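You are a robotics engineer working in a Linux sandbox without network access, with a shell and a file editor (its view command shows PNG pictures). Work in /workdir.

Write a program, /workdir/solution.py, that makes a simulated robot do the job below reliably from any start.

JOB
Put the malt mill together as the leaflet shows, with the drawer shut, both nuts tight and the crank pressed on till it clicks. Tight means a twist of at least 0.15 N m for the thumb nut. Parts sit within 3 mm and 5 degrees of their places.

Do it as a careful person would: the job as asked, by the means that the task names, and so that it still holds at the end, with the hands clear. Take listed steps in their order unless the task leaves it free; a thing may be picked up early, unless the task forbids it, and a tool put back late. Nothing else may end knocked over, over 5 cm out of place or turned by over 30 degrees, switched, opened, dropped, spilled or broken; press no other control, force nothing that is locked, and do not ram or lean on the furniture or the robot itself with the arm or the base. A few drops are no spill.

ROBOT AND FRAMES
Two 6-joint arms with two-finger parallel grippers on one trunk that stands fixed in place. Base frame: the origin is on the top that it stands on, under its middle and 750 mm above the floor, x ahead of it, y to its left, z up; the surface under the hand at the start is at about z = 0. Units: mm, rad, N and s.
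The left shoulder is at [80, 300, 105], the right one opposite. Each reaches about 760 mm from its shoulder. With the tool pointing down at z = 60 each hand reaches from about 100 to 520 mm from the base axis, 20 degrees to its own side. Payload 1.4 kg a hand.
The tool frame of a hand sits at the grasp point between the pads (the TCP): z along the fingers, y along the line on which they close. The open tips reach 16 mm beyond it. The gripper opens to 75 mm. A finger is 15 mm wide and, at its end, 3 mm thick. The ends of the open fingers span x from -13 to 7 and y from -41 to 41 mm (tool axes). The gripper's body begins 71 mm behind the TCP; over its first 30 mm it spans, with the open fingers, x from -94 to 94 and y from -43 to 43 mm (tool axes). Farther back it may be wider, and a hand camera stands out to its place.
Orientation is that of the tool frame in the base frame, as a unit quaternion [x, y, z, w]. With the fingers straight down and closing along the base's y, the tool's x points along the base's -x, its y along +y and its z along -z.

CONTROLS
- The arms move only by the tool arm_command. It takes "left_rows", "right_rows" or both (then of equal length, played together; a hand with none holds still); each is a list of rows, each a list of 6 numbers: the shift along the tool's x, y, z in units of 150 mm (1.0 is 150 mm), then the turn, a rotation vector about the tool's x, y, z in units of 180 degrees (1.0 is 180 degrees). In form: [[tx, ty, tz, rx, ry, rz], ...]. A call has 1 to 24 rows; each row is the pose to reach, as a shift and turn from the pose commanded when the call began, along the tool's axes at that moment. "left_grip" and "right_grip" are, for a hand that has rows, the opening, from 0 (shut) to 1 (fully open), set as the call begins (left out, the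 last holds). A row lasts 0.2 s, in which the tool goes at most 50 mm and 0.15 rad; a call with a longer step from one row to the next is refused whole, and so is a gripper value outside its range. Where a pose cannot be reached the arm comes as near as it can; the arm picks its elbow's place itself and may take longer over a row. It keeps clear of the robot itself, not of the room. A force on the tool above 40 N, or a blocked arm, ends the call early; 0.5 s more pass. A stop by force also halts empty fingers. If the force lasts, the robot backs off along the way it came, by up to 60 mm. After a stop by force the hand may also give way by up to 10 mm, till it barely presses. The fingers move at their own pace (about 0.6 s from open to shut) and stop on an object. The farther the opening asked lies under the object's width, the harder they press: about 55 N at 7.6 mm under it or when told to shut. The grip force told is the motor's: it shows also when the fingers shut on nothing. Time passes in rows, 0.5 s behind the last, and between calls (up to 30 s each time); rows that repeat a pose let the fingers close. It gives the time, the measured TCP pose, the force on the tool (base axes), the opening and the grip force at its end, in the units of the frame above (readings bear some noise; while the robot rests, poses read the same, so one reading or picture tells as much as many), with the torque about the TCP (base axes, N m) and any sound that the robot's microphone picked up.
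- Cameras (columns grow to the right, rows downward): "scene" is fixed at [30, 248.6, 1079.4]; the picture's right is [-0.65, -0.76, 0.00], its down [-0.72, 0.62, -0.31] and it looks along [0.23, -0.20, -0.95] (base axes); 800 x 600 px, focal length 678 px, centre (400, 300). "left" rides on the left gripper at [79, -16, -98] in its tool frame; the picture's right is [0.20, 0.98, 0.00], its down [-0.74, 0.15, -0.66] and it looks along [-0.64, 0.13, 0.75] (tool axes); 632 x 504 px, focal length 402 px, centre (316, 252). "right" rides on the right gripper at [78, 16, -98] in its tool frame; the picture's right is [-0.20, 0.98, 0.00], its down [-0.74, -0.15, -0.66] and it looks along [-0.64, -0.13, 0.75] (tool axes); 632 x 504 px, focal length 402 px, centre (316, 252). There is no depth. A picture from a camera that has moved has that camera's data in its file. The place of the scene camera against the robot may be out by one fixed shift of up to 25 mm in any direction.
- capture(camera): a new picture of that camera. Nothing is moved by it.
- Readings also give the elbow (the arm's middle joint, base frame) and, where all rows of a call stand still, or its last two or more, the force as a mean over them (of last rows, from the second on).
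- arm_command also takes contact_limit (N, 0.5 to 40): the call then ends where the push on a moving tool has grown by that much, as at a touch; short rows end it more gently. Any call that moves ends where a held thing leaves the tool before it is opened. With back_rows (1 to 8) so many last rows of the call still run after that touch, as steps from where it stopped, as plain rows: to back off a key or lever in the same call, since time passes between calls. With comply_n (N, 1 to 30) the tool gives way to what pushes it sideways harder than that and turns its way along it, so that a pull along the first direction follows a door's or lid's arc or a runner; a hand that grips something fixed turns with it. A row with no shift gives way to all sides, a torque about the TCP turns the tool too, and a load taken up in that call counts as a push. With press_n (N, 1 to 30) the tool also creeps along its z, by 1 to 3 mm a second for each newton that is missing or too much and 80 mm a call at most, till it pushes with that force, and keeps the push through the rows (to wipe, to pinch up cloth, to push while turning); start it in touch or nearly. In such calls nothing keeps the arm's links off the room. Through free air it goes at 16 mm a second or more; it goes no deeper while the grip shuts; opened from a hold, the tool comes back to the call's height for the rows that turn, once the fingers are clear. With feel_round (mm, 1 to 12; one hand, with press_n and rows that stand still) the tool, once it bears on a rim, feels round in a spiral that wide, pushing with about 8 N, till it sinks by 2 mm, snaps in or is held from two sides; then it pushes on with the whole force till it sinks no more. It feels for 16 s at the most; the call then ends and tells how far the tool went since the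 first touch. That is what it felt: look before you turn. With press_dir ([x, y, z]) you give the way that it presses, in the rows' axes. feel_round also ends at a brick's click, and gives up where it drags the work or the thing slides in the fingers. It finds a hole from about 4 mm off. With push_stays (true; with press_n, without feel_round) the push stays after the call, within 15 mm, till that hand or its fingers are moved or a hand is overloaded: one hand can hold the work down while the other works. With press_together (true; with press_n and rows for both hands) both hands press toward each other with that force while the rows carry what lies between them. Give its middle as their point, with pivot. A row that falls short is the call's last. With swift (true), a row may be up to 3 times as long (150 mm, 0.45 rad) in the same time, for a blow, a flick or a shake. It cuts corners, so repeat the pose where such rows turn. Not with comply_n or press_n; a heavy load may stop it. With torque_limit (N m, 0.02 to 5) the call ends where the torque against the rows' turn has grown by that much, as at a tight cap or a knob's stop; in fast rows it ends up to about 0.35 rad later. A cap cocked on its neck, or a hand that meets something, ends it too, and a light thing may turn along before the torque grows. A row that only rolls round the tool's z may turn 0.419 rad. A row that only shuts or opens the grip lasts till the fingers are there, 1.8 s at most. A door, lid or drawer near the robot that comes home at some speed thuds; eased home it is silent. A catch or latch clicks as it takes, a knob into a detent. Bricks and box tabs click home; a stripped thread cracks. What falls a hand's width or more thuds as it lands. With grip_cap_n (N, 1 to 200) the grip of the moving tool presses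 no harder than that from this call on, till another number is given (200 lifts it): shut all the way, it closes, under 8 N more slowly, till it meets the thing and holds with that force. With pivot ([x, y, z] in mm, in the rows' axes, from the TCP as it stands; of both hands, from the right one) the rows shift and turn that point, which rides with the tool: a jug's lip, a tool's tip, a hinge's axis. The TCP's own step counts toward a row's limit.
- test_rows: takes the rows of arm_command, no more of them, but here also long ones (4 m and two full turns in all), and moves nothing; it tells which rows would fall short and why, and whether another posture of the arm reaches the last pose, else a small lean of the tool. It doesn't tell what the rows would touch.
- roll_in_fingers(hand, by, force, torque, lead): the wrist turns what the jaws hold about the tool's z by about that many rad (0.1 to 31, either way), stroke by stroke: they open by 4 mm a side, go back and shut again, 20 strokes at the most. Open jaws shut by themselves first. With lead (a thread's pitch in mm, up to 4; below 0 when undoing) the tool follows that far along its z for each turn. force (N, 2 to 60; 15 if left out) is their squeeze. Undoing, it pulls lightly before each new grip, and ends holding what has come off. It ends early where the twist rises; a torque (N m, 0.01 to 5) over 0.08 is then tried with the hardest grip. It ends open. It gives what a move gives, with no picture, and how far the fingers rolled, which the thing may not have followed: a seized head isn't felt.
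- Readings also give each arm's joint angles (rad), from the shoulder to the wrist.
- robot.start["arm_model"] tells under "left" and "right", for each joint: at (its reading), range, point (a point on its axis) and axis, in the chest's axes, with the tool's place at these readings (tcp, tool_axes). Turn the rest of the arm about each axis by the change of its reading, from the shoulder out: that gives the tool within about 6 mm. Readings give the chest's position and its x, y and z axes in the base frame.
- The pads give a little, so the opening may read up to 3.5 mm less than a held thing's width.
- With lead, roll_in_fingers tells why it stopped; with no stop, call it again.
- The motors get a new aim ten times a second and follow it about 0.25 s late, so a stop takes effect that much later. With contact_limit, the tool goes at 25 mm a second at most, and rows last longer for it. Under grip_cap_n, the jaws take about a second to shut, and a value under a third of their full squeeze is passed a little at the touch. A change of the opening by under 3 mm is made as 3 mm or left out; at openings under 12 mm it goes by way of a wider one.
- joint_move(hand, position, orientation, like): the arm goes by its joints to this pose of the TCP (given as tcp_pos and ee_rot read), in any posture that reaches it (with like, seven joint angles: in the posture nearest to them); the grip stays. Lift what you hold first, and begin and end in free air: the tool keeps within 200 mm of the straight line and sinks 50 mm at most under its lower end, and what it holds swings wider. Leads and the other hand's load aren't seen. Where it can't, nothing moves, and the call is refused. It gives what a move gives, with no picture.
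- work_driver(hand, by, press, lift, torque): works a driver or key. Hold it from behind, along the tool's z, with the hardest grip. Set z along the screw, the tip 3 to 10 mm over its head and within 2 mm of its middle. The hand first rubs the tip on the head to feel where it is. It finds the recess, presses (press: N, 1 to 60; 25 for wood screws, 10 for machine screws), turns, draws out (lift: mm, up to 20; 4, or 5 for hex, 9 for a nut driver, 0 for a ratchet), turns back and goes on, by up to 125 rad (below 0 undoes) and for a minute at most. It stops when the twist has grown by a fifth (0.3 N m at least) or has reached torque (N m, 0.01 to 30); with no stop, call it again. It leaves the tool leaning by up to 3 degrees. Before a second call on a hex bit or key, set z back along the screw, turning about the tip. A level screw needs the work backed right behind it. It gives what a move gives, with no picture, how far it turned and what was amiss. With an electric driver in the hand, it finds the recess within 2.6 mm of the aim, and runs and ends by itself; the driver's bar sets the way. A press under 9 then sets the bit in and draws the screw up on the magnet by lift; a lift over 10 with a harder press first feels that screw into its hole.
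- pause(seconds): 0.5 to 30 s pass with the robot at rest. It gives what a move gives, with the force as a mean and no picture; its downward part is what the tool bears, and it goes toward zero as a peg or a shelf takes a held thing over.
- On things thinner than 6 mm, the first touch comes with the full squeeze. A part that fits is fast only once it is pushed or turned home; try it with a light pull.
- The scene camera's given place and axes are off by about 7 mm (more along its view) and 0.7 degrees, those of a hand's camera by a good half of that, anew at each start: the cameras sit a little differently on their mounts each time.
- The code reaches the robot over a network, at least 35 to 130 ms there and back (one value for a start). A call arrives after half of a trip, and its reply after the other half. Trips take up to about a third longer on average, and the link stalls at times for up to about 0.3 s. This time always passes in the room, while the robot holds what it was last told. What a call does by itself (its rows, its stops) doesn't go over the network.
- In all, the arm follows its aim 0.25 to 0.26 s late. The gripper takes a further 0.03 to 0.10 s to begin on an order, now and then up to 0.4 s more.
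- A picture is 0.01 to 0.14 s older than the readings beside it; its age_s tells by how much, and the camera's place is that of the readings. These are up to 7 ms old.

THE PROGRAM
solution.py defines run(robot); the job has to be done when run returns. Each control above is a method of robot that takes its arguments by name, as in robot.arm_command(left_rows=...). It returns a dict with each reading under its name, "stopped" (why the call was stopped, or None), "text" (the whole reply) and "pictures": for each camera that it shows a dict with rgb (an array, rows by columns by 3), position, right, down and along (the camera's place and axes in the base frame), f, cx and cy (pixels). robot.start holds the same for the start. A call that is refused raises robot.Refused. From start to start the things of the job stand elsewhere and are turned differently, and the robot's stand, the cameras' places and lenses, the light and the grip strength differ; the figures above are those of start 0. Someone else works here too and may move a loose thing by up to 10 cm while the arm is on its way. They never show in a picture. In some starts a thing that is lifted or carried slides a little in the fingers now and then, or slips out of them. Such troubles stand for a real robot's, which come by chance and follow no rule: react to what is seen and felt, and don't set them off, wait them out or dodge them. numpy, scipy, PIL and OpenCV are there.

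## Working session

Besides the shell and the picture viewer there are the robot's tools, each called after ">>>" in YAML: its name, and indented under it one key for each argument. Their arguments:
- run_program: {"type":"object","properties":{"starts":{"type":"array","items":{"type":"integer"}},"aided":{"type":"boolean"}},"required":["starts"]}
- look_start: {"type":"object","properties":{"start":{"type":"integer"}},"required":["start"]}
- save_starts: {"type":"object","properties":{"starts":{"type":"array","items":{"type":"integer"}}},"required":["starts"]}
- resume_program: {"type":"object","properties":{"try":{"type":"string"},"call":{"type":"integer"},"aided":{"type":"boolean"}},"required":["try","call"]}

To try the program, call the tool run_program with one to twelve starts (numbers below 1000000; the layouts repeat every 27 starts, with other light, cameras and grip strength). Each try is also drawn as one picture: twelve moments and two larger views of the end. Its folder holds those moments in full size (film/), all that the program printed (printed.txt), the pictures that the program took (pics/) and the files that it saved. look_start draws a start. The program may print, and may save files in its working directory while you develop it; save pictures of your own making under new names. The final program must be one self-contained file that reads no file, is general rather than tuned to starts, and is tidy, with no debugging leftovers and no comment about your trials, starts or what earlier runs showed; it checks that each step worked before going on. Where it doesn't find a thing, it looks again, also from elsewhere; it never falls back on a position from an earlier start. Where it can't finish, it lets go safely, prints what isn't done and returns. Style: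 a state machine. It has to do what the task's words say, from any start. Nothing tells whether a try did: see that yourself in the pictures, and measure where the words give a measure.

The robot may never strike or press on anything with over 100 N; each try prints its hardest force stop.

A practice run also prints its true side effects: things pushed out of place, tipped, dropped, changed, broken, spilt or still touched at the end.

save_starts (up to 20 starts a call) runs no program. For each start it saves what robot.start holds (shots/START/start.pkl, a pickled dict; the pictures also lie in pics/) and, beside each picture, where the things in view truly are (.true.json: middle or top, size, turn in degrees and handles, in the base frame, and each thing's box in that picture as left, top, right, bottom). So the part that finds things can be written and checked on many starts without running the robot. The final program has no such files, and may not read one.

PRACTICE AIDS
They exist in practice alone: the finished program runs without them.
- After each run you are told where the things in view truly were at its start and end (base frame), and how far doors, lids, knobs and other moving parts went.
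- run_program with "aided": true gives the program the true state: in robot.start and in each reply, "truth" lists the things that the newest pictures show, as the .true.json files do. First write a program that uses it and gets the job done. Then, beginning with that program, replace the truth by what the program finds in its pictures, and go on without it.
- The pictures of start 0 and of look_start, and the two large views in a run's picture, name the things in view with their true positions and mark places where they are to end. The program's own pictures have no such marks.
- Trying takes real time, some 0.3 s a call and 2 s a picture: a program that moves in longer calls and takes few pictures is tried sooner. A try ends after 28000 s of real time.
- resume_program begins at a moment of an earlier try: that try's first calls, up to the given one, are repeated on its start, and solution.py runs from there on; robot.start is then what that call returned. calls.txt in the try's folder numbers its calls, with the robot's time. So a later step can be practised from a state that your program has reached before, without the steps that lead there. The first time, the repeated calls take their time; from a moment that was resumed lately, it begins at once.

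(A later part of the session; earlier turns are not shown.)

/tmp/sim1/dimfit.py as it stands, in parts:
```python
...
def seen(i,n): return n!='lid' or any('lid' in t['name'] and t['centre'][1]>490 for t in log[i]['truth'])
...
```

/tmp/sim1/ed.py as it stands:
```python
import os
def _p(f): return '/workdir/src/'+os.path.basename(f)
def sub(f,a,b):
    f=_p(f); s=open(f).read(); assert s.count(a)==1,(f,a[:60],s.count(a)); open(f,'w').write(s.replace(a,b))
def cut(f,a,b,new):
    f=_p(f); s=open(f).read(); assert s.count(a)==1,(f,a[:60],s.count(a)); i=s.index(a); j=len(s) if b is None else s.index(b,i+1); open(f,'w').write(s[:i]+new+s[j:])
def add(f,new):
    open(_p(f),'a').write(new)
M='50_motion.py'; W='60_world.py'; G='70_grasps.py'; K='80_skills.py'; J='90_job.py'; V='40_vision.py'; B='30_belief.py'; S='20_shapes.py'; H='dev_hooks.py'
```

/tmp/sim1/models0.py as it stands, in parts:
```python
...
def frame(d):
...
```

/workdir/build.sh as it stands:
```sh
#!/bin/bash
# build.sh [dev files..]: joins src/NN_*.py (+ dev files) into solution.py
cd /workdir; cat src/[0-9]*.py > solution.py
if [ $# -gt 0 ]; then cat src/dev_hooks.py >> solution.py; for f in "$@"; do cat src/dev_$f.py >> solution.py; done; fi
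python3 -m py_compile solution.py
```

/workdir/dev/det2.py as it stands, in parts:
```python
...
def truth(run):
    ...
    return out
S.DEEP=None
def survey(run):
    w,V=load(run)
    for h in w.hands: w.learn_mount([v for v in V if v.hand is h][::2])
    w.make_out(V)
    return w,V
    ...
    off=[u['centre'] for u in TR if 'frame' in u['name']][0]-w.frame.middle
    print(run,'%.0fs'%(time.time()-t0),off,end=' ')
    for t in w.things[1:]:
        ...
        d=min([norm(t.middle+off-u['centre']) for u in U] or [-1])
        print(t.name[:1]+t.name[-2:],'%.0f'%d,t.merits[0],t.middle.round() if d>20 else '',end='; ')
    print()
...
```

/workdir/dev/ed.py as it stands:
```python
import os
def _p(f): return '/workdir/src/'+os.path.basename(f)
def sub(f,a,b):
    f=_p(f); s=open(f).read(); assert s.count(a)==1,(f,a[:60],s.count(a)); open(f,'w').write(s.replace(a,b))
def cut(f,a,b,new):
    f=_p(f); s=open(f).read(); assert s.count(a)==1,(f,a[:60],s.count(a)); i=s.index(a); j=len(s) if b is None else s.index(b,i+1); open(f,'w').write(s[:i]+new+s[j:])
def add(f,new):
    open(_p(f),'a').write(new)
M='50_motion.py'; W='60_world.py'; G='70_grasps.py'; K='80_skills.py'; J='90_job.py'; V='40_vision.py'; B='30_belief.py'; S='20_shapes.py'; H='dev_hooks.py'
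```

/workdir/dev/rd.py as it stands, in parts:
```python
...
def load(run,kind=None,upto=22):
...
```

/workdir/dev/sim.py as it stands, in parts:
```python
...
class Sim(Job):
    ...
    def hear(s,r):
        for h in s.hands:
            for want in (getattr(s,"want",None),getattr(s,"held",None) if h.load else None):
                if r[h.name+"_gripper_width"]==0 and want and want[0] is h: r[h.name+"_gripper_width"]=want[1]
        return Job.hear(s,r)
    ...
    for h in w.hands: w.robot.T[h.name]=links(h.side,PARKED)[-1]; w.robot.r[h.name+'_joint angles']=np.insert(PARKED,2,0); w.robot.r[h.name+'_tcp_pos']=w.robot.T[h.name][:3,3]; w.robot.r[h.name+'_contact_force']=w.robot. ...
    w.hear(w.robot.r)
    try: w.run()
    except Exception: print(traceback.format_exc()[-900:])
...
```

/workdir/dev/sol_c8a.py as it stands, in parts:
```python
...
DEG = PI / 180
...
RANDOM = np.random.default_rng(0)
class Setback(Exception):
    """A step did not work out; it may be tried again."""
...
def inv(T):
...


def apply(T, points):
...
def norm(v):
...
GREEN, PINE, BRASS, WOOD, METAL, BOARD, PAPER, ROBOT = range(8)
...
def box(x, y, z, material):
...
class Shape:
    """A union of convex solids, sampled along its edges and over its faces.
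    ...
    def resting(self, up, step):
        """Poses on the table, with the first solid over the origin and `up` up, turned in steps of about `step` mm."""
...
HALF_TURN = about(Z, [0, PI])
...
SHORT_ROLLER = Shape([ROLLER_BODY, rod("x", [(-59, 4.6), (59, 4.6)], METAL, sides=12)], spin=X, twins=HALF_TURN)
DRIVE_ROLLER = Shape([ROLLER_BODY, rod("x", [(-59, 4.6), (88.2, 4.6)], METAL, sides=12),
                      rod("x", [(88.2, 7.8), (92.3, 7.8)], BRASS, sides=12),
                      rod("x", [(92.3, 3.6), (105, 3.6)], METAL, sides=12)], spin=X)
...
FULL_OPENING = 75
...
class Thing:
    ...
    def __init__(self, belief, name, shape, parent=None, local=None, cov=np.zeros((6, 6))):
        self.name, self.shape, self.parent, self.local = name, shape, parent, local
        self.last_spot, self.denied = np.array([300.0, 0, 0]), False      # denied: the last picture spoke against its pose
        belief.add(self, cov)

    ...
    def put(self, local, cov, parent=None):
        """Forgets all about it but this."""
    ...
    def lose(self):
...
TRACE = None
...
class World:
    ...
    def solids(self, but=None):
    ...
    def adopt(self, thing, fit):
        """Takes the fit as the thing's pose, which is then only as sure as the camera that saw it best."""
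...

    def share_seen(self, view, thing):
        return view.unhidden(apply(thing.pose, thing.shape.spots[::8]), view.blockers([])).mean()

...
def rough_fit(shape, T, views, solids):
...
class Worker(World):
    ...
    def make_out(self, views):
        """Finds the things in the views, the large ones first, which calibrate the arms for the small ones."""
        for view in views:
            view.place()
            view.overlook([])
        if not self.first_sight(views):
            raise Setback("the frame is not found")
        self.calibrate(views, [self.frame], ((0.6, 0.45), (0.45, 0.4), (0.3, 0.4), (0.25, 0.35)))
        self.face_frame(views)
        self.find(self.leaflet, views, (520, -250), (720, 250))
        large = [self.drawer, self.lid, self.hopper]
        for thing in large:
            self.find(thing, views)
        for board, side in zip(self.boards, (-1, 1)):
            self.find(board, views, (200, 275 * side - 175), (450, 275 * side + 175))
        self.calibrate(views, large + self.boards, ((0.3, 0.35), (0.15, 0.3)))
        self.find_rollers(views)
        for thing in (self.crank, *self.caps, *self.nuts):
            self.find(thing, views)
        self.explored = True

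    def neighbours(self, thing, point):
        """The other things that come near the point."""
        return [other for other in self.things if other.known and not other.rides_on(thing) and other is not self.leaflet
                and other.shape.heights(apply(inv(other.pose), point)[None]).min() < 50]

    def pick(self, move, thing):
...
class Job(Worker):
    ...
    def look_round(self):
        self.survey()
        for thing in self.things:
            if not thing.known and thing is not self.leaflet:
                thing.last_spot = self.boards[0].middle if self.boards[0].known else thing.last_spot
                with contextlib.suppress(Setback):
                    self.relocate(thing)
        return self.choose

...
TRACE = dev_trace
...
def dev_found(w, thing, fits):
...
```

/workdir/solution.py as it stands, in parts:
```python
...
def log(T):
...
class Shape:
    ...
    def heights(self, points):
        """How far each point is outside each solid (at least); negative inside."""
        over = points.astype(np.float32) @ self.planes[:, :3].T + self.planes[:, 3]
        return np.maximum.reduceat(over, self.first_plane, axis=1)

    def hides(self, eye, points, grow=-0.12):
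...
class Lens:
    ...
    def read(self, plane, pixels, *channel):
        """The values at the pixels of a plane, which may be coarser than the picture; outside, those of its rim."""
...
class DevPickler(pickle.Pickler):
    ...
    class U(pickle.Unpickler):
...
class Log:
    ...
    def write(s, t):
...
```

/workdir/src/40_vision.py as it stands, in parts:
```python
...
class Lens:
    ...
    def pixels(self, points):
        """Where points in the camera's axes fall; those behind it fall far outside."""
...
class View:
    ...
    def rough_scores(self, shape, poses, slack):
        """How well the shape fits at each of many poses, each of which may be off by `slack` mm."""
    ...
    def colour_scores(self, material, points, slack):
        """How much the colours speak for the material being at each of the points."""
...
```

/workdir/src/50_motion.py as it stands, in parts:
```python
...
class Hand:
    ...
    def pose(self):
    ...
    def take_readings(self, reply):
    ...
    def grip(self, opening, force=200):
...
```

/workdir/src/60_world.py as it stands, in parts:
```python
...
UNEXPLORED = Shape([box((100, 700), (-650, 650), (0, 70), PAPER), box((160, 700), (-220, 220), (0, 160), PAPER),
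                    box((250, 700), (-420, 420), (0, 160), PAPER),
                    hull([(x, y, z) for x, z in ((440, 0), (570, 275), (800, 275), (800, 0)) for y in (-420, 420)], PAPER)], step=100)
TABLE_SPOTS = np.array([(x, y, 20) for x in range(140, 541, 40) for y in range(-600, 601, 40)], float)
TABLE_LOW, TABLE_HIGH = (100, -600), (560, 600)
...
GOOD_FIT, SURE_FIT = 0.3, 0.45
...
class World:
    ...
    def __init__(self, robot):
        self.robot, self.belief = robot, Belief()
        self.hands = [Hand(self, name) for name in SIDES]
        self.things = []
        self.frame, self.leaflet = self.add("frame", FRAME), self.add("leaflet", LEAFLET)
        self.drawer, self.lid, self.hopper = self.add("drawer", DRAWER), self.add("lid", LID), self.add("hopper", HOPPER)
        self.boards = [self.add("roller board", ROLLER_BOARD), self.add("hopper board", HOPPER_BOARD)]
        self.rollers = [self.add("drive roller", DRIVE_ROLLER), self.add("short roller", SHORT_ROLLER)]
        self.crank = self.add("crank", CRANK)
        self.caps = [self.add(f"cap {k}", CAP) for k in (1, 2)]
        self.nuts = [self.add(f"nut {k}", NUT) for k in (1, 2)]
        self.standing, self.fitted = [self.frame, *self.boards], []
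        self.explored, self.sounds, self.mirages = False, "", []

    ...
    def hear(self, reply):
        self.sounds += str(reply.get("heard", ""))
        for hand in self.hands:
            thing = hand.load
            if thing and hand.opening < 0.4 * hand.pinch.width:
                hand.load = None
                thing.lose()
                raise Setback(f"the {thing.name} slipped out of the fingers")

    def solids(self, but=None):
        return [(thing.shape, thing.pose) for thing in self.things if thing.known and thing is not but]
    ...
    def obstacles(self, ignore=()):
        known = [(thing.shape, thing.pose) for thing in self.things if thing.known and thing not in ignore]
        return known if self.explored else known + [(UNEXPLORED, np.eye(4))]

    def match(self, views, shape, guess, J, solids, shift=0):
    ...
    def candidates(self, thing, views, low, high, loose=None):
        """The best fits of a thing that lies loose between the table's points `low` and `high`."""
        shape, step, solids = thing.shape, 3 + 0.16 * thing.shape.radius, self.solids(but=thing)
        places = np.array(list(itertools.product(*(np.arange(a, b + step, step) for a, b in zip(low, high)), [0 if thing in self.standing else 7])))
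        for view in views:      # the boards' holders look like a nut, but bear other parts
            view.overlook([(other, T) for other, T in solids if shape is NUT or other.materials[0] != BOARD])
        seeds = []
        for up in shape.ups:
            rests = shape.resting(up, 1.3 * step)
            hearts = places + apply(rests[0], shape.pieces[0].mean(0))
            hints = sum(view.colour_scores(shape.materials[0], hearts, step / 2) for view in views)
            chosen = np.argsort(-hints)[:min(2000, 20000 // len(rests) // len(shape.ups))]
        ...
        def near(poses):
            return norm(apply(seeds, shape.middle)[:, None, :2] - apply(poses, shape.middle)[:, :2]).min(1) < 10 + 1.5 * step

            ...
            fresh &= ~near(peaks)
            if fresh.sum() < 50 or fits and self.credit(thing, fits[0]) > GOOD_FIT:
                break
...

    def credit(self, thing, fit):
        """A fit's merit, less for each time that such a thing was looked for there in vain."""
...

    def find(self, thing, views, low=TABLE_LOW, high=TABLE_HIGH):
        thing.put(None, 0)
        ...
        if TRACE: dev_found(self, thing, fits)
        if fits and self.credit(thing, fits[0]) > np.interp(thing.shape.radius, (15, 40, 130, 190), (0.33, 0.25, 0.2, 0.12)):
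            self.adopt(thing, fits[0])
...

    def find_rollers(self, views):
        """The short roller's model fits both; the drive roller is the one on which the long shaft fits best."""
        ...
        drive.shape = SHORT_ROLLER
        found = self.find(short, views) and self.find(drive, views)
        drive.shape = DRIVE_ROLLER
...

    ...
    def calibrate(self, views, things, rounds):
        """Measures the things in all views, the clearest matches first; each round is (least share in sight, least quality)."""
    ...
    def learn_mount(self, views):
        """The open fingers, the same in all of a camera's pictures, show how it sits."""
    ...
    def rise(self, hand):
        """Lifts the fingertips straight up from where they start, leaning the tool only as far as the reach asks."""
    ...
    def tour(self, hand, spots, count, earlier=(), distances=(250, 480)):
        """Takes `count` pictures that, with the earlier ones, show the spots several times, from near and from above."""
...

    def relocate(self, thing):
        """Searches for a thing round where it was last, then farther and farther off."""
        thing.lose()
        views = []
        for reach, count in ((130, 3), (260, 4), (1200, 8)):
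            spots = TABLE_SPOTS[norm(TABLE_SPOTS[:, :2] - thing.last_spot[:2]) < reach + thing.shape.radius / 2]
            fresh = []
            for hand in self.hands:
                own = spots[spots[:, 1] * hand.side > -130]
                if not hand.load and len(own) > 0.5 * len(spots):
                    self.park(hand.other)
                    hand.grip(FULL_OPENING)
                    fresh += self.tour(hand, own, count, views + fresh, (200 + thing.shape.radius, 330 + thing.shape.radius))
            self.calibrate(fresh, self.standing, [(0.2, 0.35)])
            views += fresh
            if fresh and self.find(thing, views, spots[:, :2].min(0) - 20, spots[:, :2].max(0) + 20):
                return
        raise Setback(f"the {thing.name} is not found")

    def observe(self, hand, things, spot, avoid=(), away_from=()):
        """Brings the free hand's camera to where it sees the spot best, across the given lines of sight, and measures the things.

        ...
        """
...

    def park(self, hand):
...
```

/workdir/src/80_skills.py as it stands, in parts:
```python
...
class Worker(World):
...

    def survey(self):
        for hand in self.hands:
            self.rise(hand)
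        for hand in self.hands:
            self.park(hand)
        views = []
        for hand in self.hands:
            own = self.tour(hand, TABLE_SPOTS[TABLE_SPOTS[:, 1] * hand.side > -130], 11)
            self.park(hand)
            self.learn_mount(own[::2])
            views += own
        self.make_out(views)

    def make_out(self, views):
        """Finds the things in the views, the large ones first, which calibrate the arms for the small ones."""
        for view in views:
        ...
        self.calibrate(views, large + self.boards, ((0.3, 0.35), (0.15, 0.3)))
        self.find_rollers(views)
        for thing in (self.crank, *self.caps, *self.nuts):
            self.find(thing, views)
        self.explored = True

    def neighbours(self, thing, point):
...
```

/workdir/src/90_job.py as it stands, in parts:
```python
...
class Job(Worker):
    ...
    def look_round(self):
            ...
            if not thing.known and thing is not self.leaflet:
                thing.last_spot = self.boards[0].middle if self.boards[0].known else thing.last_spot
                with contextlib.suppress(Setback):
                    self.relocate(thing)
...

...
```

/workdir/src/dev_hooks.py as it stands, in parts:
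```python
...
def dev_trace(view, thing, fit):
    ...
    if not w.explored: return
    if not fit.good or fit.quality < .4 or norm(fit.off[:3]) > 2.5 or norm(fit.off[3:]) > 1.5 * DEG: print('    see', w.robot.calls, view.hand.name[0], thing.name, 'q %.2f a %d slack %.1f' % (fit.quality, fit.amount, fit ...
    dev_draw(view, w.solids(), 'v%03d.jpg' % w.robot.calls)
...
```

```bash
cd /workdir/dev && cat > e85.py <<'EOF'
from ed import *
sub(S,"""        over = points.astype(np.float32) @ self.planes[:, :3].T + self.planes[:, 3]
        return np.maximum.reduceat(over, self.first_plane, axis=1)
""","""        return np.concatenate([np.maximum.reduceat(part @ self.planes[:, :3].T + self.planes[:, 3], self.first_plane, axis=1)
                               for part in np.array_split(points.astype(np.float32), 1 + len(points) // 2000)])
""")
EOF
python3 e85.py; cd ..; ./build.sh 0; time python3 -c "
import solution,resource; print(resource.getrusage(0).ru_maxrss//1024)"; cd dev; export OMP_NUM_THREADS=1 OPENBLAS_NUM_THREADS=1; python3 - <<'EOF'
s=open('det2.py').read()
s=s.replace("t.merits[0],t.middle","t.merits[:2] if t is w.drawer else t.merits[0],'yaw%+.0f'%((np.degrees(log(t.pose)[5])-U[0]['yaw']+180)%360-180) if t is w.drawer else '',t.middle")
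s=s.replace("print(run,'%.0fs'%(time.time()-t0),off,end=' ')","print(run,'%.0fs'%(time.time()-t0),off,'yaw%+.1f'%((np.degrees(log(w.frame.pose)[5])-[u['yaw'] for u in TR if 'frame' in u['name']][0]+180)%360-180),end=' ')")
open('det2.py','w').write(s)
EOF
(python3 det2.py 044_start7 047_start1 047_start19 047_start23 > o1 2>&1 & python3 det2.py 044_start13 047_start3 047_start5 047_start18  > o2 2>&1; wait); cat o1 o2; cat fake.py | head -20
```

```text
198
044_start7 41s [ -7.8 -10.6  -0.1] yaw+0.8 let 20 0.39  ; der 17 [0.28, 0.26] yaw-180 ; lid 8 0.49  ; her 3 0.56  ; rrd 2 0.37  ; hrd 4 0.34  ; der 4 0.34  ; ser 2 0.4  ; cnk 3 0.47  ; c 1 2 0.66  ; c 2 2 0.62  ; n 1 2 0.6  ; n 2 7 0.37  ; 
peak MB 553
047_start1 41s [ 8.6 -3.1 -0.2] yaw+0.5 let 215 0.37  [624. 124. 144.]; der 3 [0.55, 0.29] yaw+0 ; lid 5 0.61  ; her 3 0.61  ; rrd 2 0.25  ; hrd 4 0.42  ; der 3 0.37  ; ser 3 0.38  ; cnk 2 0.38  ; c 1 1 0.72  ; c 2 2 0.52  ; n 1 4 0.49  ; n 2 4 0.45  ; 
peak MB 877
047_start19 39s [-6.3 -4.5 -0.2] yaw+1.2 let 11 0.53  ; der 5 [0.39, 0.26] yaw+0 ; lid 13 0.56  ; her 6 0.57  ; rrd 3 0.26  ; hrd 6 0.43  ; der 5 0.52  ; ser 4 0.54  ; cnk 4 0.41  ; c 1 4 0.54  ; c 2 6 0.59  ; n 1 1 0.59  ; n 2 4 0.36  ; 
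peak MB 891
047_start23 38s [ 5.3 -4.9 -0.4] yaw+0.4 let 8 0.39  ; der 2 [0.49, 0.38] yaw+0 ; lid 1160 0.3  [ 266. -603.   32.]; her 3 0.69  ; rrd 3 0.38  ; hrd 4 0.43  ; der 4 0.47  ; ser 4 0.48  ; cnk 4 0.52  ; c 1 2 0.72  ; c 2 3 0.65  ; n 1 3 0.66  ; n 2 3 0.63  ; 
peak MB 897
044_start13 39s [-14.5  10.7  -0.5] yaw-0.4 let 8 0.33  ; der 5 [0.29, 0.22] yaw+0 ; lid 6 0.55  ; her 3 0.5  ; rrd 3 0.36  ; hrd 3 0.44  ; der 4 0.44  ; ser 3 0.44  ; cnk 5 0.5  ; c 1 3 0.68  ; c 2 4 0.66  ; n 1 4 0.64  ; n 2 4 0.39  ; 
peak MB 536
047_start3 38s [12.4  2.9 -0.6] yaw-0.5 let 11 0.55  ; der 0 [0.54, 0.34] yaw+0 ; lid 1111 0.27  [ 461. -615.   15.]; her 0 0.63  ; rrd 1 0.29  ; hrd 2 0.39  ; der 2 0.4  ; ser 3 0.45  ; cnk 2 0.48  ; c 1 1 0.59  ; c 2 1 0.59  ; n 1 3 0.57  ; n 2 1 0.52  ; 
peak MB 869
047_start5 39s [-8.  -4.6 -0.3] yaw+0.3 let 14 0.59  ; der 17 [0.31, 0.17] yaw-0 ; lid 4 0.62  ; her 2 0.63  ; rrd 2 0.37  ; hrd 4 0.44  ; der 3 0.41  ; ser 3 0.51  ; cnk 2 0.41  ; c 1 4 0.68  ; c 2 3 0.64  ; n 1 3 0.62  ; n 2 3 0.6  ; 
peak MB 887
047_start18 38s [-0.6 -3.2 -0.5] yaw+0.1 let 46 0.38  [644. -20. 145.]; der 0 [0.51, 0.39] yaw-0 ; lid 2 0.63  ; her 1 0.63  ; rrd 2 0.33  ; hrd 2 0.52  ; der 2 0.41  ; ser 3 0.47  ; cnk 2 0.45  ; c 1 1 0.72  ; c 2 2 0.68  ; n 1 2 0.65  ; n 2 3 0.69  ; 
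peak MB 907
import sys,pickle,numpy as np
sys.path.insert(0,'/workdir')
import solution as S
class Fake:
    Refused=RuntimeError
    def __init__(s,n):
        s.start=pickle.load(open(f'/workdir/shots/{n}/start.pkl','rb')); s.r=dict(s.start); s.r['stopped']=None; s.n=0; s.now=[]
        s.T={h:S.links(sd,np.delete(s.r[h+'_joint angles'],2))[-1] for h,sd in S.SIDES.items()}
        s.M={h:S.inv(s.T[h])@S.told_camera(s.start['pictures'][h]) for h in S.SIDES}
    def arm_command(s,**kw):
        for h,sd in S.SIDES.items():
            if h+'_rows' in kw:
                R=S.exp(np.array([[0]*6]+kw[h+'_rows'])*np.repeat([150,np.pi],3)); d,a=S.gap(R[:-1],R[1:]); assert d.max()<=50 and a.max()<=.15,(d,a); s.n+=len(d)
                s.T[h]=s.T[h]@R[-1]; s.r[h+'_joint angles']=np.insert(S.joints_for(sd,s.T[h]),2,0); s.r[h+'_tcp_pos']=s.T[h][:3,3]
            if h+'_grip' in kw: s.r[h+'_gripper_width']=75*kw[h+'_grip']
        return dict(s.r)
    def capture(s,camera):
        C=s.T[camera]@s.M[camera]; p=dict(s.start['pictures'][camera]); p.update(right=C[:3,0],down=C[:3,1],along=C[:3,2],position=C[:3,3]); return dict(pictures={camera:p})
if __name__=='__main__':
    import os; os.chdir('/tmp')
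real	0m1.712s
user	0m2.476s
sys	0m0.132s
```

```bash
cd /workdir/dev && cat > e86.py <<'EOF'
from ed import *
sub(W,"fits and self.credit(thing, fits[0]) > GOOD_FIT:","fits and self.credit(thing, fits[0]) > SURE_FIT:")
sub(W,"    def find(self, thing, views, low=TABLE_LOW, high=TABLE_HIGH):","    def find(self, thing, views, low=TABLE_LOW, high=TABLE_HIGH, least=0.35):")
sub(W,"self.credit(thing, fits[0]) > np.interp(thing.shape.radius, (15, 40, 130, 190), (0.33, 0.25, 0.2, 0.12)):","self.credit(thing, fits[0]) > least * (0.4 if thing in self.scenery else 1):")
sub(W,"        self.standing, self.fitted = [self.frame, *self.boards], []","        self.standing, self.scenery, self.fitted = [self.frame, *self.boards], [self.leaflet, *self.boards], []")
sub(W,"self.find(short, views) and self.find(drive, views)","self.find(short, views, least=0.25) and self.find(drive, views, least=0.25)")
cut(W,"    def relocate(self, thing):","    def observe(self",'''    def relocate(self, thing):
        """Searches for a thing round where it was last, then farther and farther off."""
        thing.lose()
        views, height = [], min(2 * thing.shape.radius, 1.1 * np.ptp(thing.shape.corners[:, 2]) + 25)
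        for reach, count, least in ((130, 3, 0.35), (260, 4, 0.33), (1200, 8, 0.25)):
            spots = TABLE_SPOTS[norm(TABLE_SPOTS[:, :2] - thing.last_spot[:2]) < reach + thing.shape.radius / 2]
            fresh = []
            for hand in self.hands:
                own = spots[spots[:, 1] * hand.side > -130]
                if not hand.load and len(own) > 0.5 * len(spots):
                    with self.wary(Shape([box((100, 650), (-650, 650), (0, height), PAPER)], step=100)):
                        self.park(hand.other)
                        hand.grip(FULL_OPENING)
                        fresh += self.tour(hand, own, count, views + fresh, (200 + thing.shape.radius, 330 + thing.shape.radius))
            self.calibrate(fresh, self.standing, [(0.2, 0.35)])
            views += fresh
            if fresh and self.find(thing, views, spots[:, :2].min(0) - 20, spots[:, :2].max(0) + 20, least):
                return
        raise Setback(f"the {thing.name} is not found")

''')
sub(W,"""        return known if self.explored else known + [(UNEXPLORED, np.eye(4))]
""","""        return known + [(shape, np.eye(4)) for shape in self.unknown]

    @contextlib.contextmanager
    def wary(self, space):
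        \"\"\"For a while, keeps the arms out of a space where things may be that have not been seen.\"\"\"
        self.unknown = [space]
        try:
            yield
        finally:
            self.unknown = []
""")
sub(W,"""self.explored, self.sounds, self.mirages = False, "", []""","""self.explored, self.sounds, self.mirages, self.unknown = False, "", [], []""")
cut(K,"    def survey(self):","    def make_out",'''    def survey(self):
        views = []
        with self.wary(UNEXPLORED):
            for hand in self.hands:
                self.rise(hand)
            for hand in self.hands:
                self.park(hand)
            for hand in self.hands:
                own = self.tour(hand, TABLE_SPOTS[TABLE_SPOTS[:, 1] * hand.side > -130], 11)
                self.park(hand)
                self.learn_mount(own[::2])
                views += own
        self.make_out(views)

''')
sub(K,"""        self.find_rollers(views)
        for thing in (self.crank, *self.caps, *self.nuts):
            self.find(thing, views)
""","""        self.find_rollers(views)
        for thing in (*large, self.crank, *self.caps, *self.nuts):
            if not thing.known:
                self.find(thing, views)
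""")
sub(W,"""        if fits and self.credit(thing, fits[0]) > least""","""        if fits and thing.last_spot is None:
            thing.last_spot = apply(fits[0].pose, thing.shape.middle)
        if fits and self.credit(thing, fits[0]) > least""")
sub(B,"self.last_spot, self.denied = np.array([300.0, 0, 0]), False ","self.last_spot, self.denied = None, False ")
sub(W,"""        thing.lose()
        views, height""","""        thing.lose()
        if thing.last_spot is None:
            thing.last_spot = np.array([300, 0, 0])
        views, height""")
sub(J,"""                thing.last_spot = self.boards[0].middle if self.boards[0].known else thing.last_spot
""","")
EOF
python3 e86.py; cd ..; ./build.sh 0; cd dev; sed -i "s/s.r\['stopped'\]=None;/s.r['stopped']=None; s.r['text']='';/" fake.py; sed -i 's/^    import resource.*//' det2.py; export OMP_NUM_THREADS=1 OPENBLAS_NUM_THREADS=1
(python3 det2.py 044_start7 047_start1 047_start19 047_start23 > o1 2>&1 & python3 det2.py 047_start13 047_start3 047_start5 047_start18  > o2 2>&1; wait); cat o1 o2 | sed 's/  ;/;/g'
```

```text
044_start7 53s [-4.9 -5.2 -0.4] yaw+0.8 let 19 0.37; der 11 [0.39, 0.3] yaw+0 ; lid 5 0.51; her 3 0.49; rrd 2 0.37; hrd 3 0.32; der 3 0.36; ser 1 0.39; cnk 3 0.46; c 1 2 0.66; c 2 2 0.62; n 1 1 0.6; n 2 6 0.35; 
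047_start1 49s [ 4.7 -1.  -0.4] yaw-0.2 let 94 0.31  [640.  -0. 129.]; der 1 [0.55, 0.29] yaw-0 ; lid 0 0.62; her 0 0.61; rrd 2 0.29; hrd 1 0.4; der 2 0.46; ser 2 0.46; cnk 1 0.42; c 1 2 0.73; c 2 3 0.64; n 1 5 0.64; n 2 4 0.61; 
047_start19 44s [-12.3  -7.   -0.5] yaw+0.9 let 11 0.64; der 3 [0.36, 0.32] yaw+0 ; lid 5 0.57; her 3 0.52; rrd 2 0.26; hrd 3 0.41; der 2 0.53; ser 1 0.57; cnk 1 0.5; c 1 1 0.65; c 2 4 0.58; n 1 2 0.61; n 2 3 0.41; 
047_start23 37s [ 4.4 -3.9 -0.4] yaw+0.3 let 15 0.39; der 2 [0.49, 0.31] yaw+0 ; lid 5 0.67; her 3 0.7; rrd 3 0.38; hrd 4 0.5; der 4 0.47; ser 3 0.48; cnk 4 0.51; c 1 2 0.72; c 2 2 0.65; n 1 2 0.66; n 2 4 0.63; 
047_start13 47s [-12.    0.5  -0.4] yaw+0.2 let 22 0.32  [665. 160. 120.]; der 3 [0.54, 0.31] yaw+0 ; lid 4 0.61; her 1 0.45; rrd 2 0.32; hrd 2 0.38; der 2 0.47; ser 2 0.5; cnk 3 0.51; c 1 4 0.67; c 2 2 0.66; n 1 2 0.56; nut 2 NONE [0.33, 0.32, 0.31] [[438.0, -90.0, 10.0], [339.0, -150.0, 16.0]]; 
047_start3 48s [10.4  4.6 -0.5] yaw-0.7 let 10 0.56; der 4 [0.49, 0.31] yaw-0 ; lid NONE [0.25, 0.21, 0.2] [[489.0, 498.0, 31.0]]; her 2 0.6; rrd 2 0.29; hrd 3 0.38; der 2 0.4; ser 2 0.4; cnk 2 0.48; c 1 1 0.59; c 2 2 0.58; n 1 5 0.53; n 2 1 0.51; 
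047_start5 45s [-8.8 -2.3 -0.4] yaw+0.1 let 14 0.43; der 2 [0.4, 0.28] yaw-0 ; lid 2 0.61; her 1 0.63; rrd 1 0.3; hrd 1 0.45; der 3 0.39; ser 3 0.52; cnk 3 0.47; c 1 4 0.68; c 2 3 0.64; n 1 3 0.62; n 2 3 0.6; 
047_start18 39s [-1.5  1.1 -0.4] yaw-0.1 let 51 0.38  [653. -18. 136.]; der 3 [0.51, 0.33] yaw-0 ; lid 2 0.63; her 1 0.63; rrd 2 0.33; hrd 3 0.53; der 1 0.41; ser 2 0.47; cnk 2 0.49; c 1 1 0.72; c 2 2 0.69; n 1 3 0.65; n 2 3 0.68; 
```

```bash
cd /workdir/dev && cat > t4.py <<'EOF'
from det2 import *
w,V=load('047_start3'); c=np.array([489,498,31.]); ims=[]
for v in V:
    p=v.lens.pixels(apply(inv(v.camera),c))
    if (p>-60).all() and (p<v.lens.size+60).all():
        im=np.ascontiguousarray(v.rgb[:,:,::-1]); cv2.circle(im,tuple(int(a) for a in p),5,(0,0,255),-1); ims.append(cv2.resize(im,None,fx=.5,fy=.5)); print(v.file,p,v.camera[:3,3])
cv2.imwrite('/workdir/m0.png',np.hstack(ims))
import collections
A=[]
for n in range(27):
    for u in truth('x_start%d'%n):
        if 'leaf' not in u['name'] and 'board' not in u['name']: A.append((u['name'][-5:],*u['centre'][:2]))
for name in set(a[0] for a in A):
    P=np.array([a[1:] for a in A if a[0]==name]); print(name,len(P),P.min(0),P.max(0))
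EOF
python3 t4.py
```

```text
008_left.png [164.9 279. ] [329.3 314.8 386.1]
013_left.png [392.7 115.3] [327.3 501.6 315. ]
020_left.png [560.5 543.7] [ 85.  -97.5 325.6]
031_left.png [265.5 157.1] [450.  428.9 375.7]
043_right.png [677.8  83. ] [211.8 -71.9 332.5]
068_right.png [-41.4 494.9] [ 385.4 -200.8  387.5]
rawer 27 [192. 134.] [289. 418.]
b nut 53 [ 142. -493.] [466. -43.]
g cap 54 [ 211. -505.] [516. -22.]
r lid 27 [363. 239.] [514. 547.]
opper 27 [354.  64.] [447. 316.]
crank 27 [ 382. -444.] [ 447. -244.]
frame 27 [ 268. -145.] [421. 107.]
oller 54 [ 206. -435.] [ 293. -164.]
```

View /workdir/m0.png

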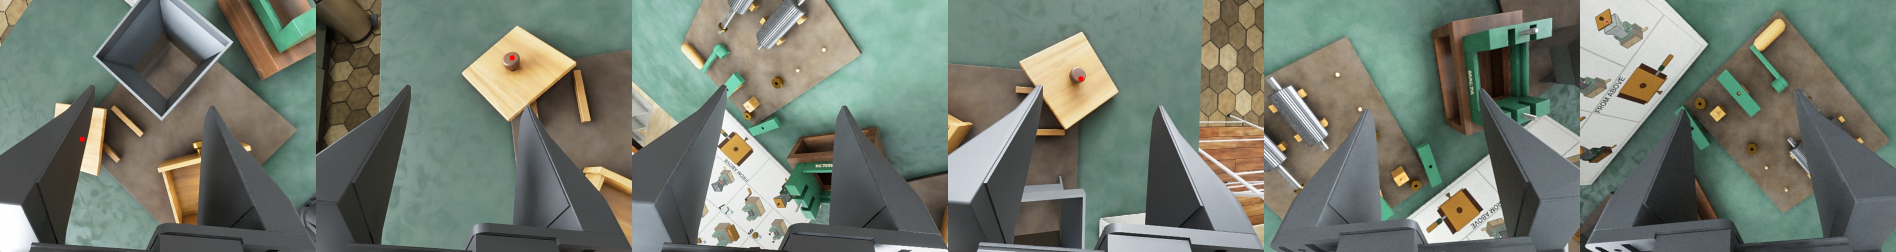

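```bash
cd /workdir/dev && cat > t5.py <<'EOF'
from det2 import *
w,V=survey('047_start3'); TR=truth('047_start3'); t=w.lid; sh=t.shape
f=w.candidates(t,V,(460,480),(500,520)); print([round(x.merit,2) for x in f[:3]], f[0].pose[:3,3], f[0].pose[2,:3]); T=f[0].pose
step=3+.16*sh.radius
places=np.array(list(itertools.product(np.arange(100,560+step,step),np.arange(-600,600+step,step),[7])))
rests=sh.resting(Z,1.3*step); hearts=places+apply(rests[0],sh.pieces[0].mean(0)); hints=sum(v.colour_scores(PINE,hearts,step/2) for v in V)
k=norm(places[:,:2]-T[:2,3]).argmin(); print(len(places),len(rests),'hint',hints[k],'rank',(hints>hints[k]).sum())
seeds=(pose(places[:,None])@rests).reshape(-1,4,4); sc=sum(v.rough_scores(sh,seeds,.55*step) for v in V)
near=norm(seeds[:,:2,3]-T[:2,3])<30; print('near best',sc[near].max(),'rank',(sc>sc[near].max()).sum())
for i in np.argsort(-sc)[:400:40]: print(seeds[i,:3,3].round(),round(sc[i],2),end='; ')
for s in (10,5,2.5,1): print(s,[round(float(v.rough_scores(sh,T[None],s)[0]),2) for v in V])
v=V[[v.file for v in V].index('031_left.png')]; p=v.rgb[130:140,230:240].reshape(-1,3).mean(0); print(p,np.log((p[[0,2]]+8)/(p[1]+8)).round(2))
EOF
python3 t5.py
```

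```text
[np.float64(0.61), np.float64(0.61), np.float64(0.55)] [475.5 491.3  18.3] [-0.2 -0.   1. ]
1960 7 hint 0.24000000000000002 rank 116
near best 0.78775 rank 145
[ 361. -600.   13.] 1.46; [ 274. -600.   13.] 1.13; [ 431. -600.   13.] 0.99; [ 413. -583.   13.] 0.85; [ 378. -583.   13.] 0.76; [ 222. -583.   13.] 0.67; [465. 479.  13.] 0.59; [ 222. -583.   13.] 0.53; [ 222. -565.   13.] 0.48; [ 396. -182.   13.] 0.44; 10 [0.18, 0.0, 0.48, 0.0, 0.0, 0.0, 0.0, 0.0, 0.0, 0.37, 0.0, 0.0, 0.0, 0.0, 0.0, 0.0, 0.0, 0.0, 0.0, 0.0, 0.0, 0.0]
5 [0.22, 0.0, 0.48, 0.0, 0.0, 0.0, 0.0, 0.0, 0.0, 0.42, 0.0, 0.0, 0.0, 0.0, 0.0, 0.0, 0.0, 0.0, 0.0, 0.0, 0.0, 0.0]
2.5 [0.17, 0.0, 0.48, 0.0, 0.0, 0.0, 0.0, 0.0, 0.0, 0.42, 0.0, 0.0, 0.0, 0.0, 0.0, 0.0, 0.0, 0.0, 0.0, 0.0, 0.0, 0.0]
1 [0.01, 0.0, 0.35, 0.0, 0.0, 0.0, 0.0, 0.0, 0.0, 0.34, 0.0, 0.0, 0.0, 0.0, 0.0, 0.0, 0.0, 0.0, 0.0, 0.0, 0.0, 0.0]
[233.6 207.5 157.4] [ 0.1 -0.3]
```

```bash
cd /workdir/dev && cat > e87.py <<'EOF'
from ed import *
sub(W,"""        for view in views:      # the boards' holders""","""        places = places[np.abs(places[:, 1]) < TABLE_HIGH[1] + 20 - 0.6 * shape.radius]
        for view in views:      # the boards' holders""")
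sub(W,".min(1) < 10 + 1.5 * step",".min(1) < 10 + 0.55 * shape.radius")
EOF
python3 e87.py; cd ..; ./build.sh 0; cd dev; export OMP_NUM_THREADS=1 OPENBLAS_NUM_THREADS=1
(python3 det2.py 047_start3 047_start23 047_start7 > o1 2>&1 & timeout 400 python3 -u sim.py "[5]" > f3 2>&1; wait); cat o1 | sed 's/  ;/;/g';  python3 summ.py f3; tail -3 f3
```

```text
047_start3 44s [13.2  2.8 -0.6] yaw-0.7 let 14 0.58; der 8 [0.4, 0.35] yaw-0 ; lid 3 0.55; her 2 0.52; rrd 2 0.29; hrd 2 0.42; der 2 0.39; ser 3 0.43; cnk 2 0.48; c 1 2 0.59; c 2 2 0.59; n 1 3 0.57; n 2 2 0.51; 
047_start23 35s [ 3.5 -2.5 -0.3] yaw+0.3 let 5 0.54; der 7 [0.45, 0.35] yaw+1 ; lid 5 0.67; her 2 0.69; rrd 2 0.38; hrd 3 0.49; der 3 0.47; ser 3 0.48; cnk 3 0.51; c 1 1 0.72; c 2 2 0.65; n 1 2 0.65; n 2 4 0.63; 
047_start7 51s [-7.2 -7.2  0. ] yaw+1.0 let 79 0.36  [ 594. -108.  126.]; drawer NONE [0.22, 0.2, 0.19] [[202.0, 198.0, 36.0]]; lid 9 0.53; her 5 0.46; rrd 3 0.28; hrd 3 0.37; der 4 0.28; ser 3 0.27; cnk 5 0.53; c 1 4 0.62; c 2 5 0.5; nut 1 NONE [0.15, 0.14, 0.14] [[266.0, -275.0, 16.0], [164.0, -436.0, 16.0]]; nut 2 NONE [0.16, 0.15, 0.15] [[266.0, -275.0, 16.0], [164.0, -436.0, 16.0]]; 

the drawer: the left arm finds no free way
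Not done: the drawer, the drive roller, the short roller, a bearing cap, a bearing cap, a thumb nut, a thumb nut, the crank, the hopper, the lid.
   19 s
```

```bash
cd /workdir/dev && python3 - <<'EOF'
s=open('sim.py').read()
s=s.replace("    w.hear(w.robot.r)\n","    for h in w.hands: h.take_readings(w.robot.r); h.aim=h.q\n")
s=s.replace("""r[h.name+"_gripper_width"]=want[1]""","""h.opening=want[1]""")
open('sim.py','w').write(s)
EOF
cat > t6.py <<'EOF'
from det2 import *
def tr(view,thing,fit):
    if fit.good or fit.amount>60: print('  ',view.file[:5],thing.name,'q %.2f a %d slack %.1f'%(fit.quality,fit.amount,fit.slack),fit.off*np.repeat([1,57.3],3),'' if fit.good else 'BAD')
S.TRACE=tr; S.DEEP=False
for seed in eval(sys.argv[2]):
    S.RANDOM.bit_generator.state=np.random.default_rng(seed).bit_generator.state
    w,V=survey(sys.argv[1])
    for h in w.hands: print(h.model.errors[:10]/DEG,h.model.errors[10:13],log(inv(h.told_mount)@h.camera.local)*np.repeat([1,57.3],3))
EOF
export OMP_NUM_THREADS=1 OPENBLAS_NUM_THREADS=1; (python3 t6.py 047_start7 [1] > o1 2>&1 & timeout 400 python3 -u sim.py "[5]" > f3 2>&1; wait); cat o1 | cut -c1-130;  python3 summ.py f3 | cut -c1-400
```

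```text
   022_l frame q 0.61 a 229 slack 4.4 [ 0.1 -0.   0.   0.1 -0.   0. ] 
   025_l frame q 0.45 a 332 slack 8.5 [ 4.2 -2.8 -3.4 -1.6 -0.5 -0.5] 
   032_l frame q 0.56 a 211 slack 4.4 [ 1.3 -1.5 -0.5 -0.4 -0.1 -0. ] 
   042_r frame q 0.51 a 428 slack 35.1 [ 12.7   6.6 -10.6   0.6  -4.5   2.5] 
   044_r frame q 0.47 a 367 slack 3.1 [-0.5  2.   2.   0.3  0.2  0.2] 
   052_r frame q 0.49 a 293 slack 5.8 [ 0.2 -6.  -5.1  0.2 -0.3 -0.1] 
   069_r frame q 0.09 a 284 slack 6.4 [-1.7 -0.6  3.3 -1.1  0.2 -0.7] BAD
   069_r frame q 0.09 a 284 slack 6.4 [-1.7 -0.8  3.2 -1.1  0.2 -0.7] BAD
   047_r frame q 0.14 a 104 slack 4.4 [ 0.3  3.4 -0.8  0.9 -0.2 -0.2] BAD
   069_r frame q 0.09 a 284 slack 6.4 [-1.8 -0.5  3.2 -1.   0.2 -0.6] BAD
   047_r frame q 0.10 a 105 slack 4.4 [ 0.4  1.2  0.1  0.  -0.1 -0.2] BAD
   069_r frame q 0.08 a 284 slack 6.4 [-1.7 -0.6  3.4 -1.1  0.2 -0.6] BAD
   find leaflet [0.38, 0.37, 0.32] [594. 183. 134.] [-0. -0.  1.] 721
   find drawer [0.29, 0.24, 0.21] [208. 206.  33.] [-0.  -0.1  1. ] 831
   find lid [0.5, 0.5, 0.5] [440. 374.  26.] [ 0.2 -0.   1. ] 784
   find hopper [0.53, 0.5, 0.44] [361. 131.  78.] [ 0. -0.  1.] 1509
   find roller board [0.3, 0.18, 0.14] [ 300. -320.   18.] [-0. -0.  1.] 1253
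   find hopper board [0.39, 0.37, 0.36] [289. 229.   9.] [-0.  0.  1.] 1174
   010_l lid q 0.54 a 95 slack 5.7 [-1.1 -0.5 -0.5  1.3  0.2 -0.5] 
   013_l lid q 0.61 a 152 slack 4.1 [-0.1  3.2  2.4 -0.  -0.1 -0.1] 
   013_l hopper q 0.49 a 174 slack 4.7 [ 1.7  0.1  2.3  0.6 -1.5 -0.4] 
   013_l hopper board q 0.38 a 111 slack 4.6 [ 2.4  1.3  0.4  0.1 -0.   0.1] 
   022_l roller board q 0.35 a 123 slack 5.8 [-0.5 -1.2 -0.8 -0.1  0.  -0.1] 
   027_l lid q 0.63 a 177 slack 3.0 [-0.4 -0.9 -0.5 -0.2 -0.2  0.1] 
   027_l hopper q 0.46 a 83 slack 2.1 [ 0.9 -0.9 -0.7 -0.2  0.4 -0.2] 
   027_l hopper board q 0.22 a 148 slack 1.8 [-0.4 -1.   0.6  0.1  0.   0.1] BAD
   030_l lid q 0.47 a 163 slack 2.9 [ 0.5 -1.4 -1.2  0.3  0.1  0. ] 
   032_l hopper q 0.44 a 319 slack 2.6 [ 0.3  1.3 -0.5 -0.   0.2  0.3] 
   032_l hopper board q 0.53 a 51 slack 1.9 [-0.1  1.8 -1.5 -0.1  0.2  0. ] 
   042_r hopper q 0.29 a 254 slack 3.5 [-0.9  1.4 -2.1  0.6  0.4 -0.2] 
   042_r hopper board q 0.25 a 126 slack 1.8 [ 0.2  1.   0.5 -0.1  0.1 -0.1] BAD
   044_r hopper q 0.66 a 157 slack 2.9 [-1.  -0.2  1.2 -0.7  0.5  0.3] 
   044_r hopper board q 0.31 a 189 slack 1.8 [-2.  -0.1  1.  -0.   0.1 -0.1] 
   047_r hopper q 0.53 a 265 slack 4.5 [-1.1  3.7 -3.7  0.4  0.3  0.3] 
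   047_r hopper board q 0.31 a 80 slack 1.6 [ 0.1  0.7  0.1  0.   0.  -0. ] BAD
   049_r roller board q 0.40 a 349 slack 3.5 [-1.2 -0.2 -1.7 -0.1  0.3  0.2] 
   052_r roller board q 0.45 a 83 slack 2.9 [ 1.1  0.  -0.  -0.1 -0.2  0.1] 
   052_r hopper board q 0.35 a 37 slack 3.4 [-2.4  0.2  0.  -0.   0.   0.2] 
   054_r roller board q 0.33 a 95 slack 3.6 [ 1.5 -2.7 -2.6 -0.4 -0.4 -0.2] 
   061_r roller board q 0.27 a 225 slack 3.3 [ 2.  -0.1 -0.3 -0.1 -0.2 -0. ] 
   064_r roller board q 0.32 a 94 slack 3.1 [ 0.3 -1.  -0.7 -0.2  0.1  0.1] 
   069_r hopper q 0.09 a 140 slack 4.1 [-0.  -1.4  2.2 -0.2  0.2 -0.1] BAD
   069_r roller board q 0.08 a 186 slack 3.3 [-0.5  0.1 -1.  -0.1 -0.   0.2] BAD
   069_r hopper board q 0.15 a 80 slack 5.0 [ 4.  -2.1 -2.9 -0.4 -0.3 -0.4] BAD
   008_l lid q 0.48 a 96 slack 3.2 [ 0.9  0.9 -0.6 -0.5  0.  -0. ] 
   008_l hopper board q 0.27 a 159 slack 1.9 [0.2 0.1 0.1 0.2 0.  0.2] 
   015_l hopper q 0.80 a 108 slack 2.4 [ 0.7  0.2 -0.8 -0.1  0.3  0.2] 
   018_l hopper board q 0.62 a 92 slack 2.9 [-0.5 -3.1 -0.  -0.3  0.1 -0.4] 
   022_l hopper board q 0.47 a 76 slack 3.2 [-0.9  0.2 -0.2 -0.1  0.   0.2] 
   025_l roller board q 0.39 a 86 slack 3.8 [-0.2 -0.8  0.  -0.  -0.  -0.1] 
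   025_l hopper board q 0.54 a 83 slack 2.2 [-0.7  0.4  0.3  0.1  0.   0.1] 
   027_l hopper board q 0.23 a 148 slack 2.7 [ 0.2 -1.1  0.1 -0.   0.   0.2] BAD
   036_l hopper board q 0.37 a 266 slack 3.5 [-2.4 -2.5  0.3 -0.2  0.1 -0.2] 
   042_r hopper board q 0.34 a 126 slack 3.4 [-2.   0.3 -0.1 -0.   0.3 -0.1] 
   047_r hopper board q 0.38 a 78 slack 3.5 [-0.6 -0.2 -0.1  0.   0.1 -0. ] 
   057_r roller board q 0.49 a 74 slack 3.3 [ 0.7 -1.4 -0.6 -0.2 -0.2  0. ] 
   069_r hopper q 0.08 a 140 slack 4.1 [-0.  -1.4  2.4 -0.2  0.2 -0.1] BAD
   069_r roller board q 0.08 a 187 slack 3.2 [-0.5  0.5 -0.7 -0.1  0.   0.1] BAD
   069_r hopper board q 0.15 a 78 slack 4.9 [-3.2 -1.4 -5.5 -0.6  0.2  0.2] BAD
   find short roller [0.28, 0.28, 0.27] [ 216. -379.   30.] [-0.   0.1  1. ] 229
   find drive roller [0.27, 0.27, 0.27] [ 216. -314.   29.] [0.  0.1 1. ] 380
   find drawer [0.3, 0.12, 0.11] [211. 204.  32.] [-0.  -0.1  1. ] 618
   find crank [0.52, 0.52, 0.35] [ 393. -390.   18.] [ 0.  1. -0.] 669
   find cap 1 [0.62, 0.62, 0.62] [ 396. -190.   16.] [0. 0. 1.] 589
   find cap 2 [0.52, 0.51, 0.51] [ 362. -277.   25.] [ 0. -0.  1.] 623
   find nut 1 [0.15, 0.15, 0.14] [270. 201.  16.] [1.  0.  0.1] 225
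   find nut 2 [0.15, 0.15, 0.14] [270. 202.  16.] [ 1.  -0.2  0.1] 219
[-0.5 -0.2  0.2  1.   0.2 -2.2  0.1  0.1  0.3  1.1] [10.1  2.8 -1. ] [ 2.9  3.1  0.5 -0.1  0.  -0.2]
[ 0.1  0.1 -1.1 -4.2 -1.5  3.1  0.1  0.1  0.3  0.9] [-8.3 -3.1 -0.9] [ 0.5 -4.7 -0.2 -0.1 -0.1 -0. ]

5: @299,97,-86d draL1.3/8 @189,47,-6d driR0.9/8 shoL2.2/15 capR1.6/15 capR2.5/15 nutL1.9/15(l124) nutR1.9/23(l135) craR3.1/30 hopL1.6/45 lidL1.3/38   39 s
```

```bash
cd /workdir/dev && cat > e88.py <<'EOF'
from ed import *
cut(W,"    def find(self, thing, views","    def share_seen",'''    def find(self, thing, views, low=TABLE_LOW, high=TABLE_HIGH, least=0.35):
        """Searches the views for a thing, between the table's points `low` and `high`.  Returns whether it was found."""
        thing.put(None, 0)
        if thing in self.rollers and not any(roller.known for roller in self.rollers):
            self.find_rollers(views, low, high, 0.75 * least)
        else:
            self.find_one(thing, views, low, high, least * (0.4 if thing in self.scenery else 1))
        return thing.known

    def find_one(self, thing, views, low, high, least):
        fits = self.candidates(thing, views, low, high)
        if TRACE: dev_found(self, thing, fits)
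        if fits and thing.last_spot is None:
            thing.last_spot = apply(fits[0].pose, thing.shape.middle)
        if fits and self.credit(thing, fits[0]) > least:
            self.adopt(thing, fits[0])

    def find_rollers(self, views, *bounds):
        """The short roller's model fits both; the drive roller is the one on which the long shaft fits best."""
        drive, short = self.rollers
        drive.shape = SHORT_ROLLER
        for roller in self.rollers:
            self.find_one(roller, views, *bounds)
        drive.shape = DRIVE_ROLLER
        if not (drive.known and short.known):
            for roller in self.rollers:
                roller.lose()
            return
        others = [(shape, T) for shape, T in self.solids() if shape.spin is not X]
        plain = [rough_fit(SHORT_ROLLER, roller.pose, views, others) for roller in self.rollers]
        long = [(rough_fit(DRIVE_ROLLER, plain[k].pose @ turn, views, others), k) for k in (0, 1) for turn in HALF_TURN]
        fit, k = max(long, key=lambda option: option[0].quality / max(plain[option[1]].quality, 0.1))
        self.adopt(drive, fit)
        self.adopt(short, plain[1 - k])

''')
sub(W,"views, height = [], min(2 * thing.shape.radius, 1.1 * np.ptp(thing.shape.corners[:, 2]) + 25)","views, height = [], np.ptp(thing.shape.corners[:, 2]) + 45")
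cut(K,"        self.find_rollers(views)\n","    def neighbours",'''        self.explored = True
        for thing in (*large, *self.rollers, self.crank, *self.caps, *self.nuts):
            if not thing.known and not self.find(thing, views):
                with contextlib.suppress(Setback):
                    self.relocate(thing)

''')
cut(J,"        for thing in self.things:\n            if not thing.known and thing is not self.leaflet","        return self.choose","")
EOF
python3 e88.py; cd ..; ./build.sh 0; cd dev; sed -i 's/^    w.make_out(V)/    w.relocate=lambda t:0; w.make_out(V)/; s/^S.DEEP=None/S.DEEP=None; S.TRACE=lambda *a:0/' det2.py;  export OMP_NUM_THREADS=1 OPENBLAS_NUM_THREADS=1; python3 det2.py 047_start7 | sed 's/  ;/;/g'; cp ../solution.py sol_c8a.py
```

```text
047_start7 52s [-7.1 -7.9 -0.1] yaw+0.9 let 41 0.35  [585.  10. 143.]; drawer NONE [0.28, 0.26, 0.12] [[202.0, 198.0, 36.0]]; lid 7 0.53; her 4 0.54; rrd 2 0.29; hrd 5 0.38; der 3 0.29; ser 2 0.28; cnk 3 0.52; c 1 2 0.62; c 2 2 0.53; nut 1 NONE [0.15, 0.13, 0.12] [[266.0, -275.0, 16.0], [164.0, -436.0, 16.0]]; nut 2 NONE [0.14, 0.14, 0.14] [[266.0, -275.0, 16.0], [164.0, -436.0, 16.0]]; 
```

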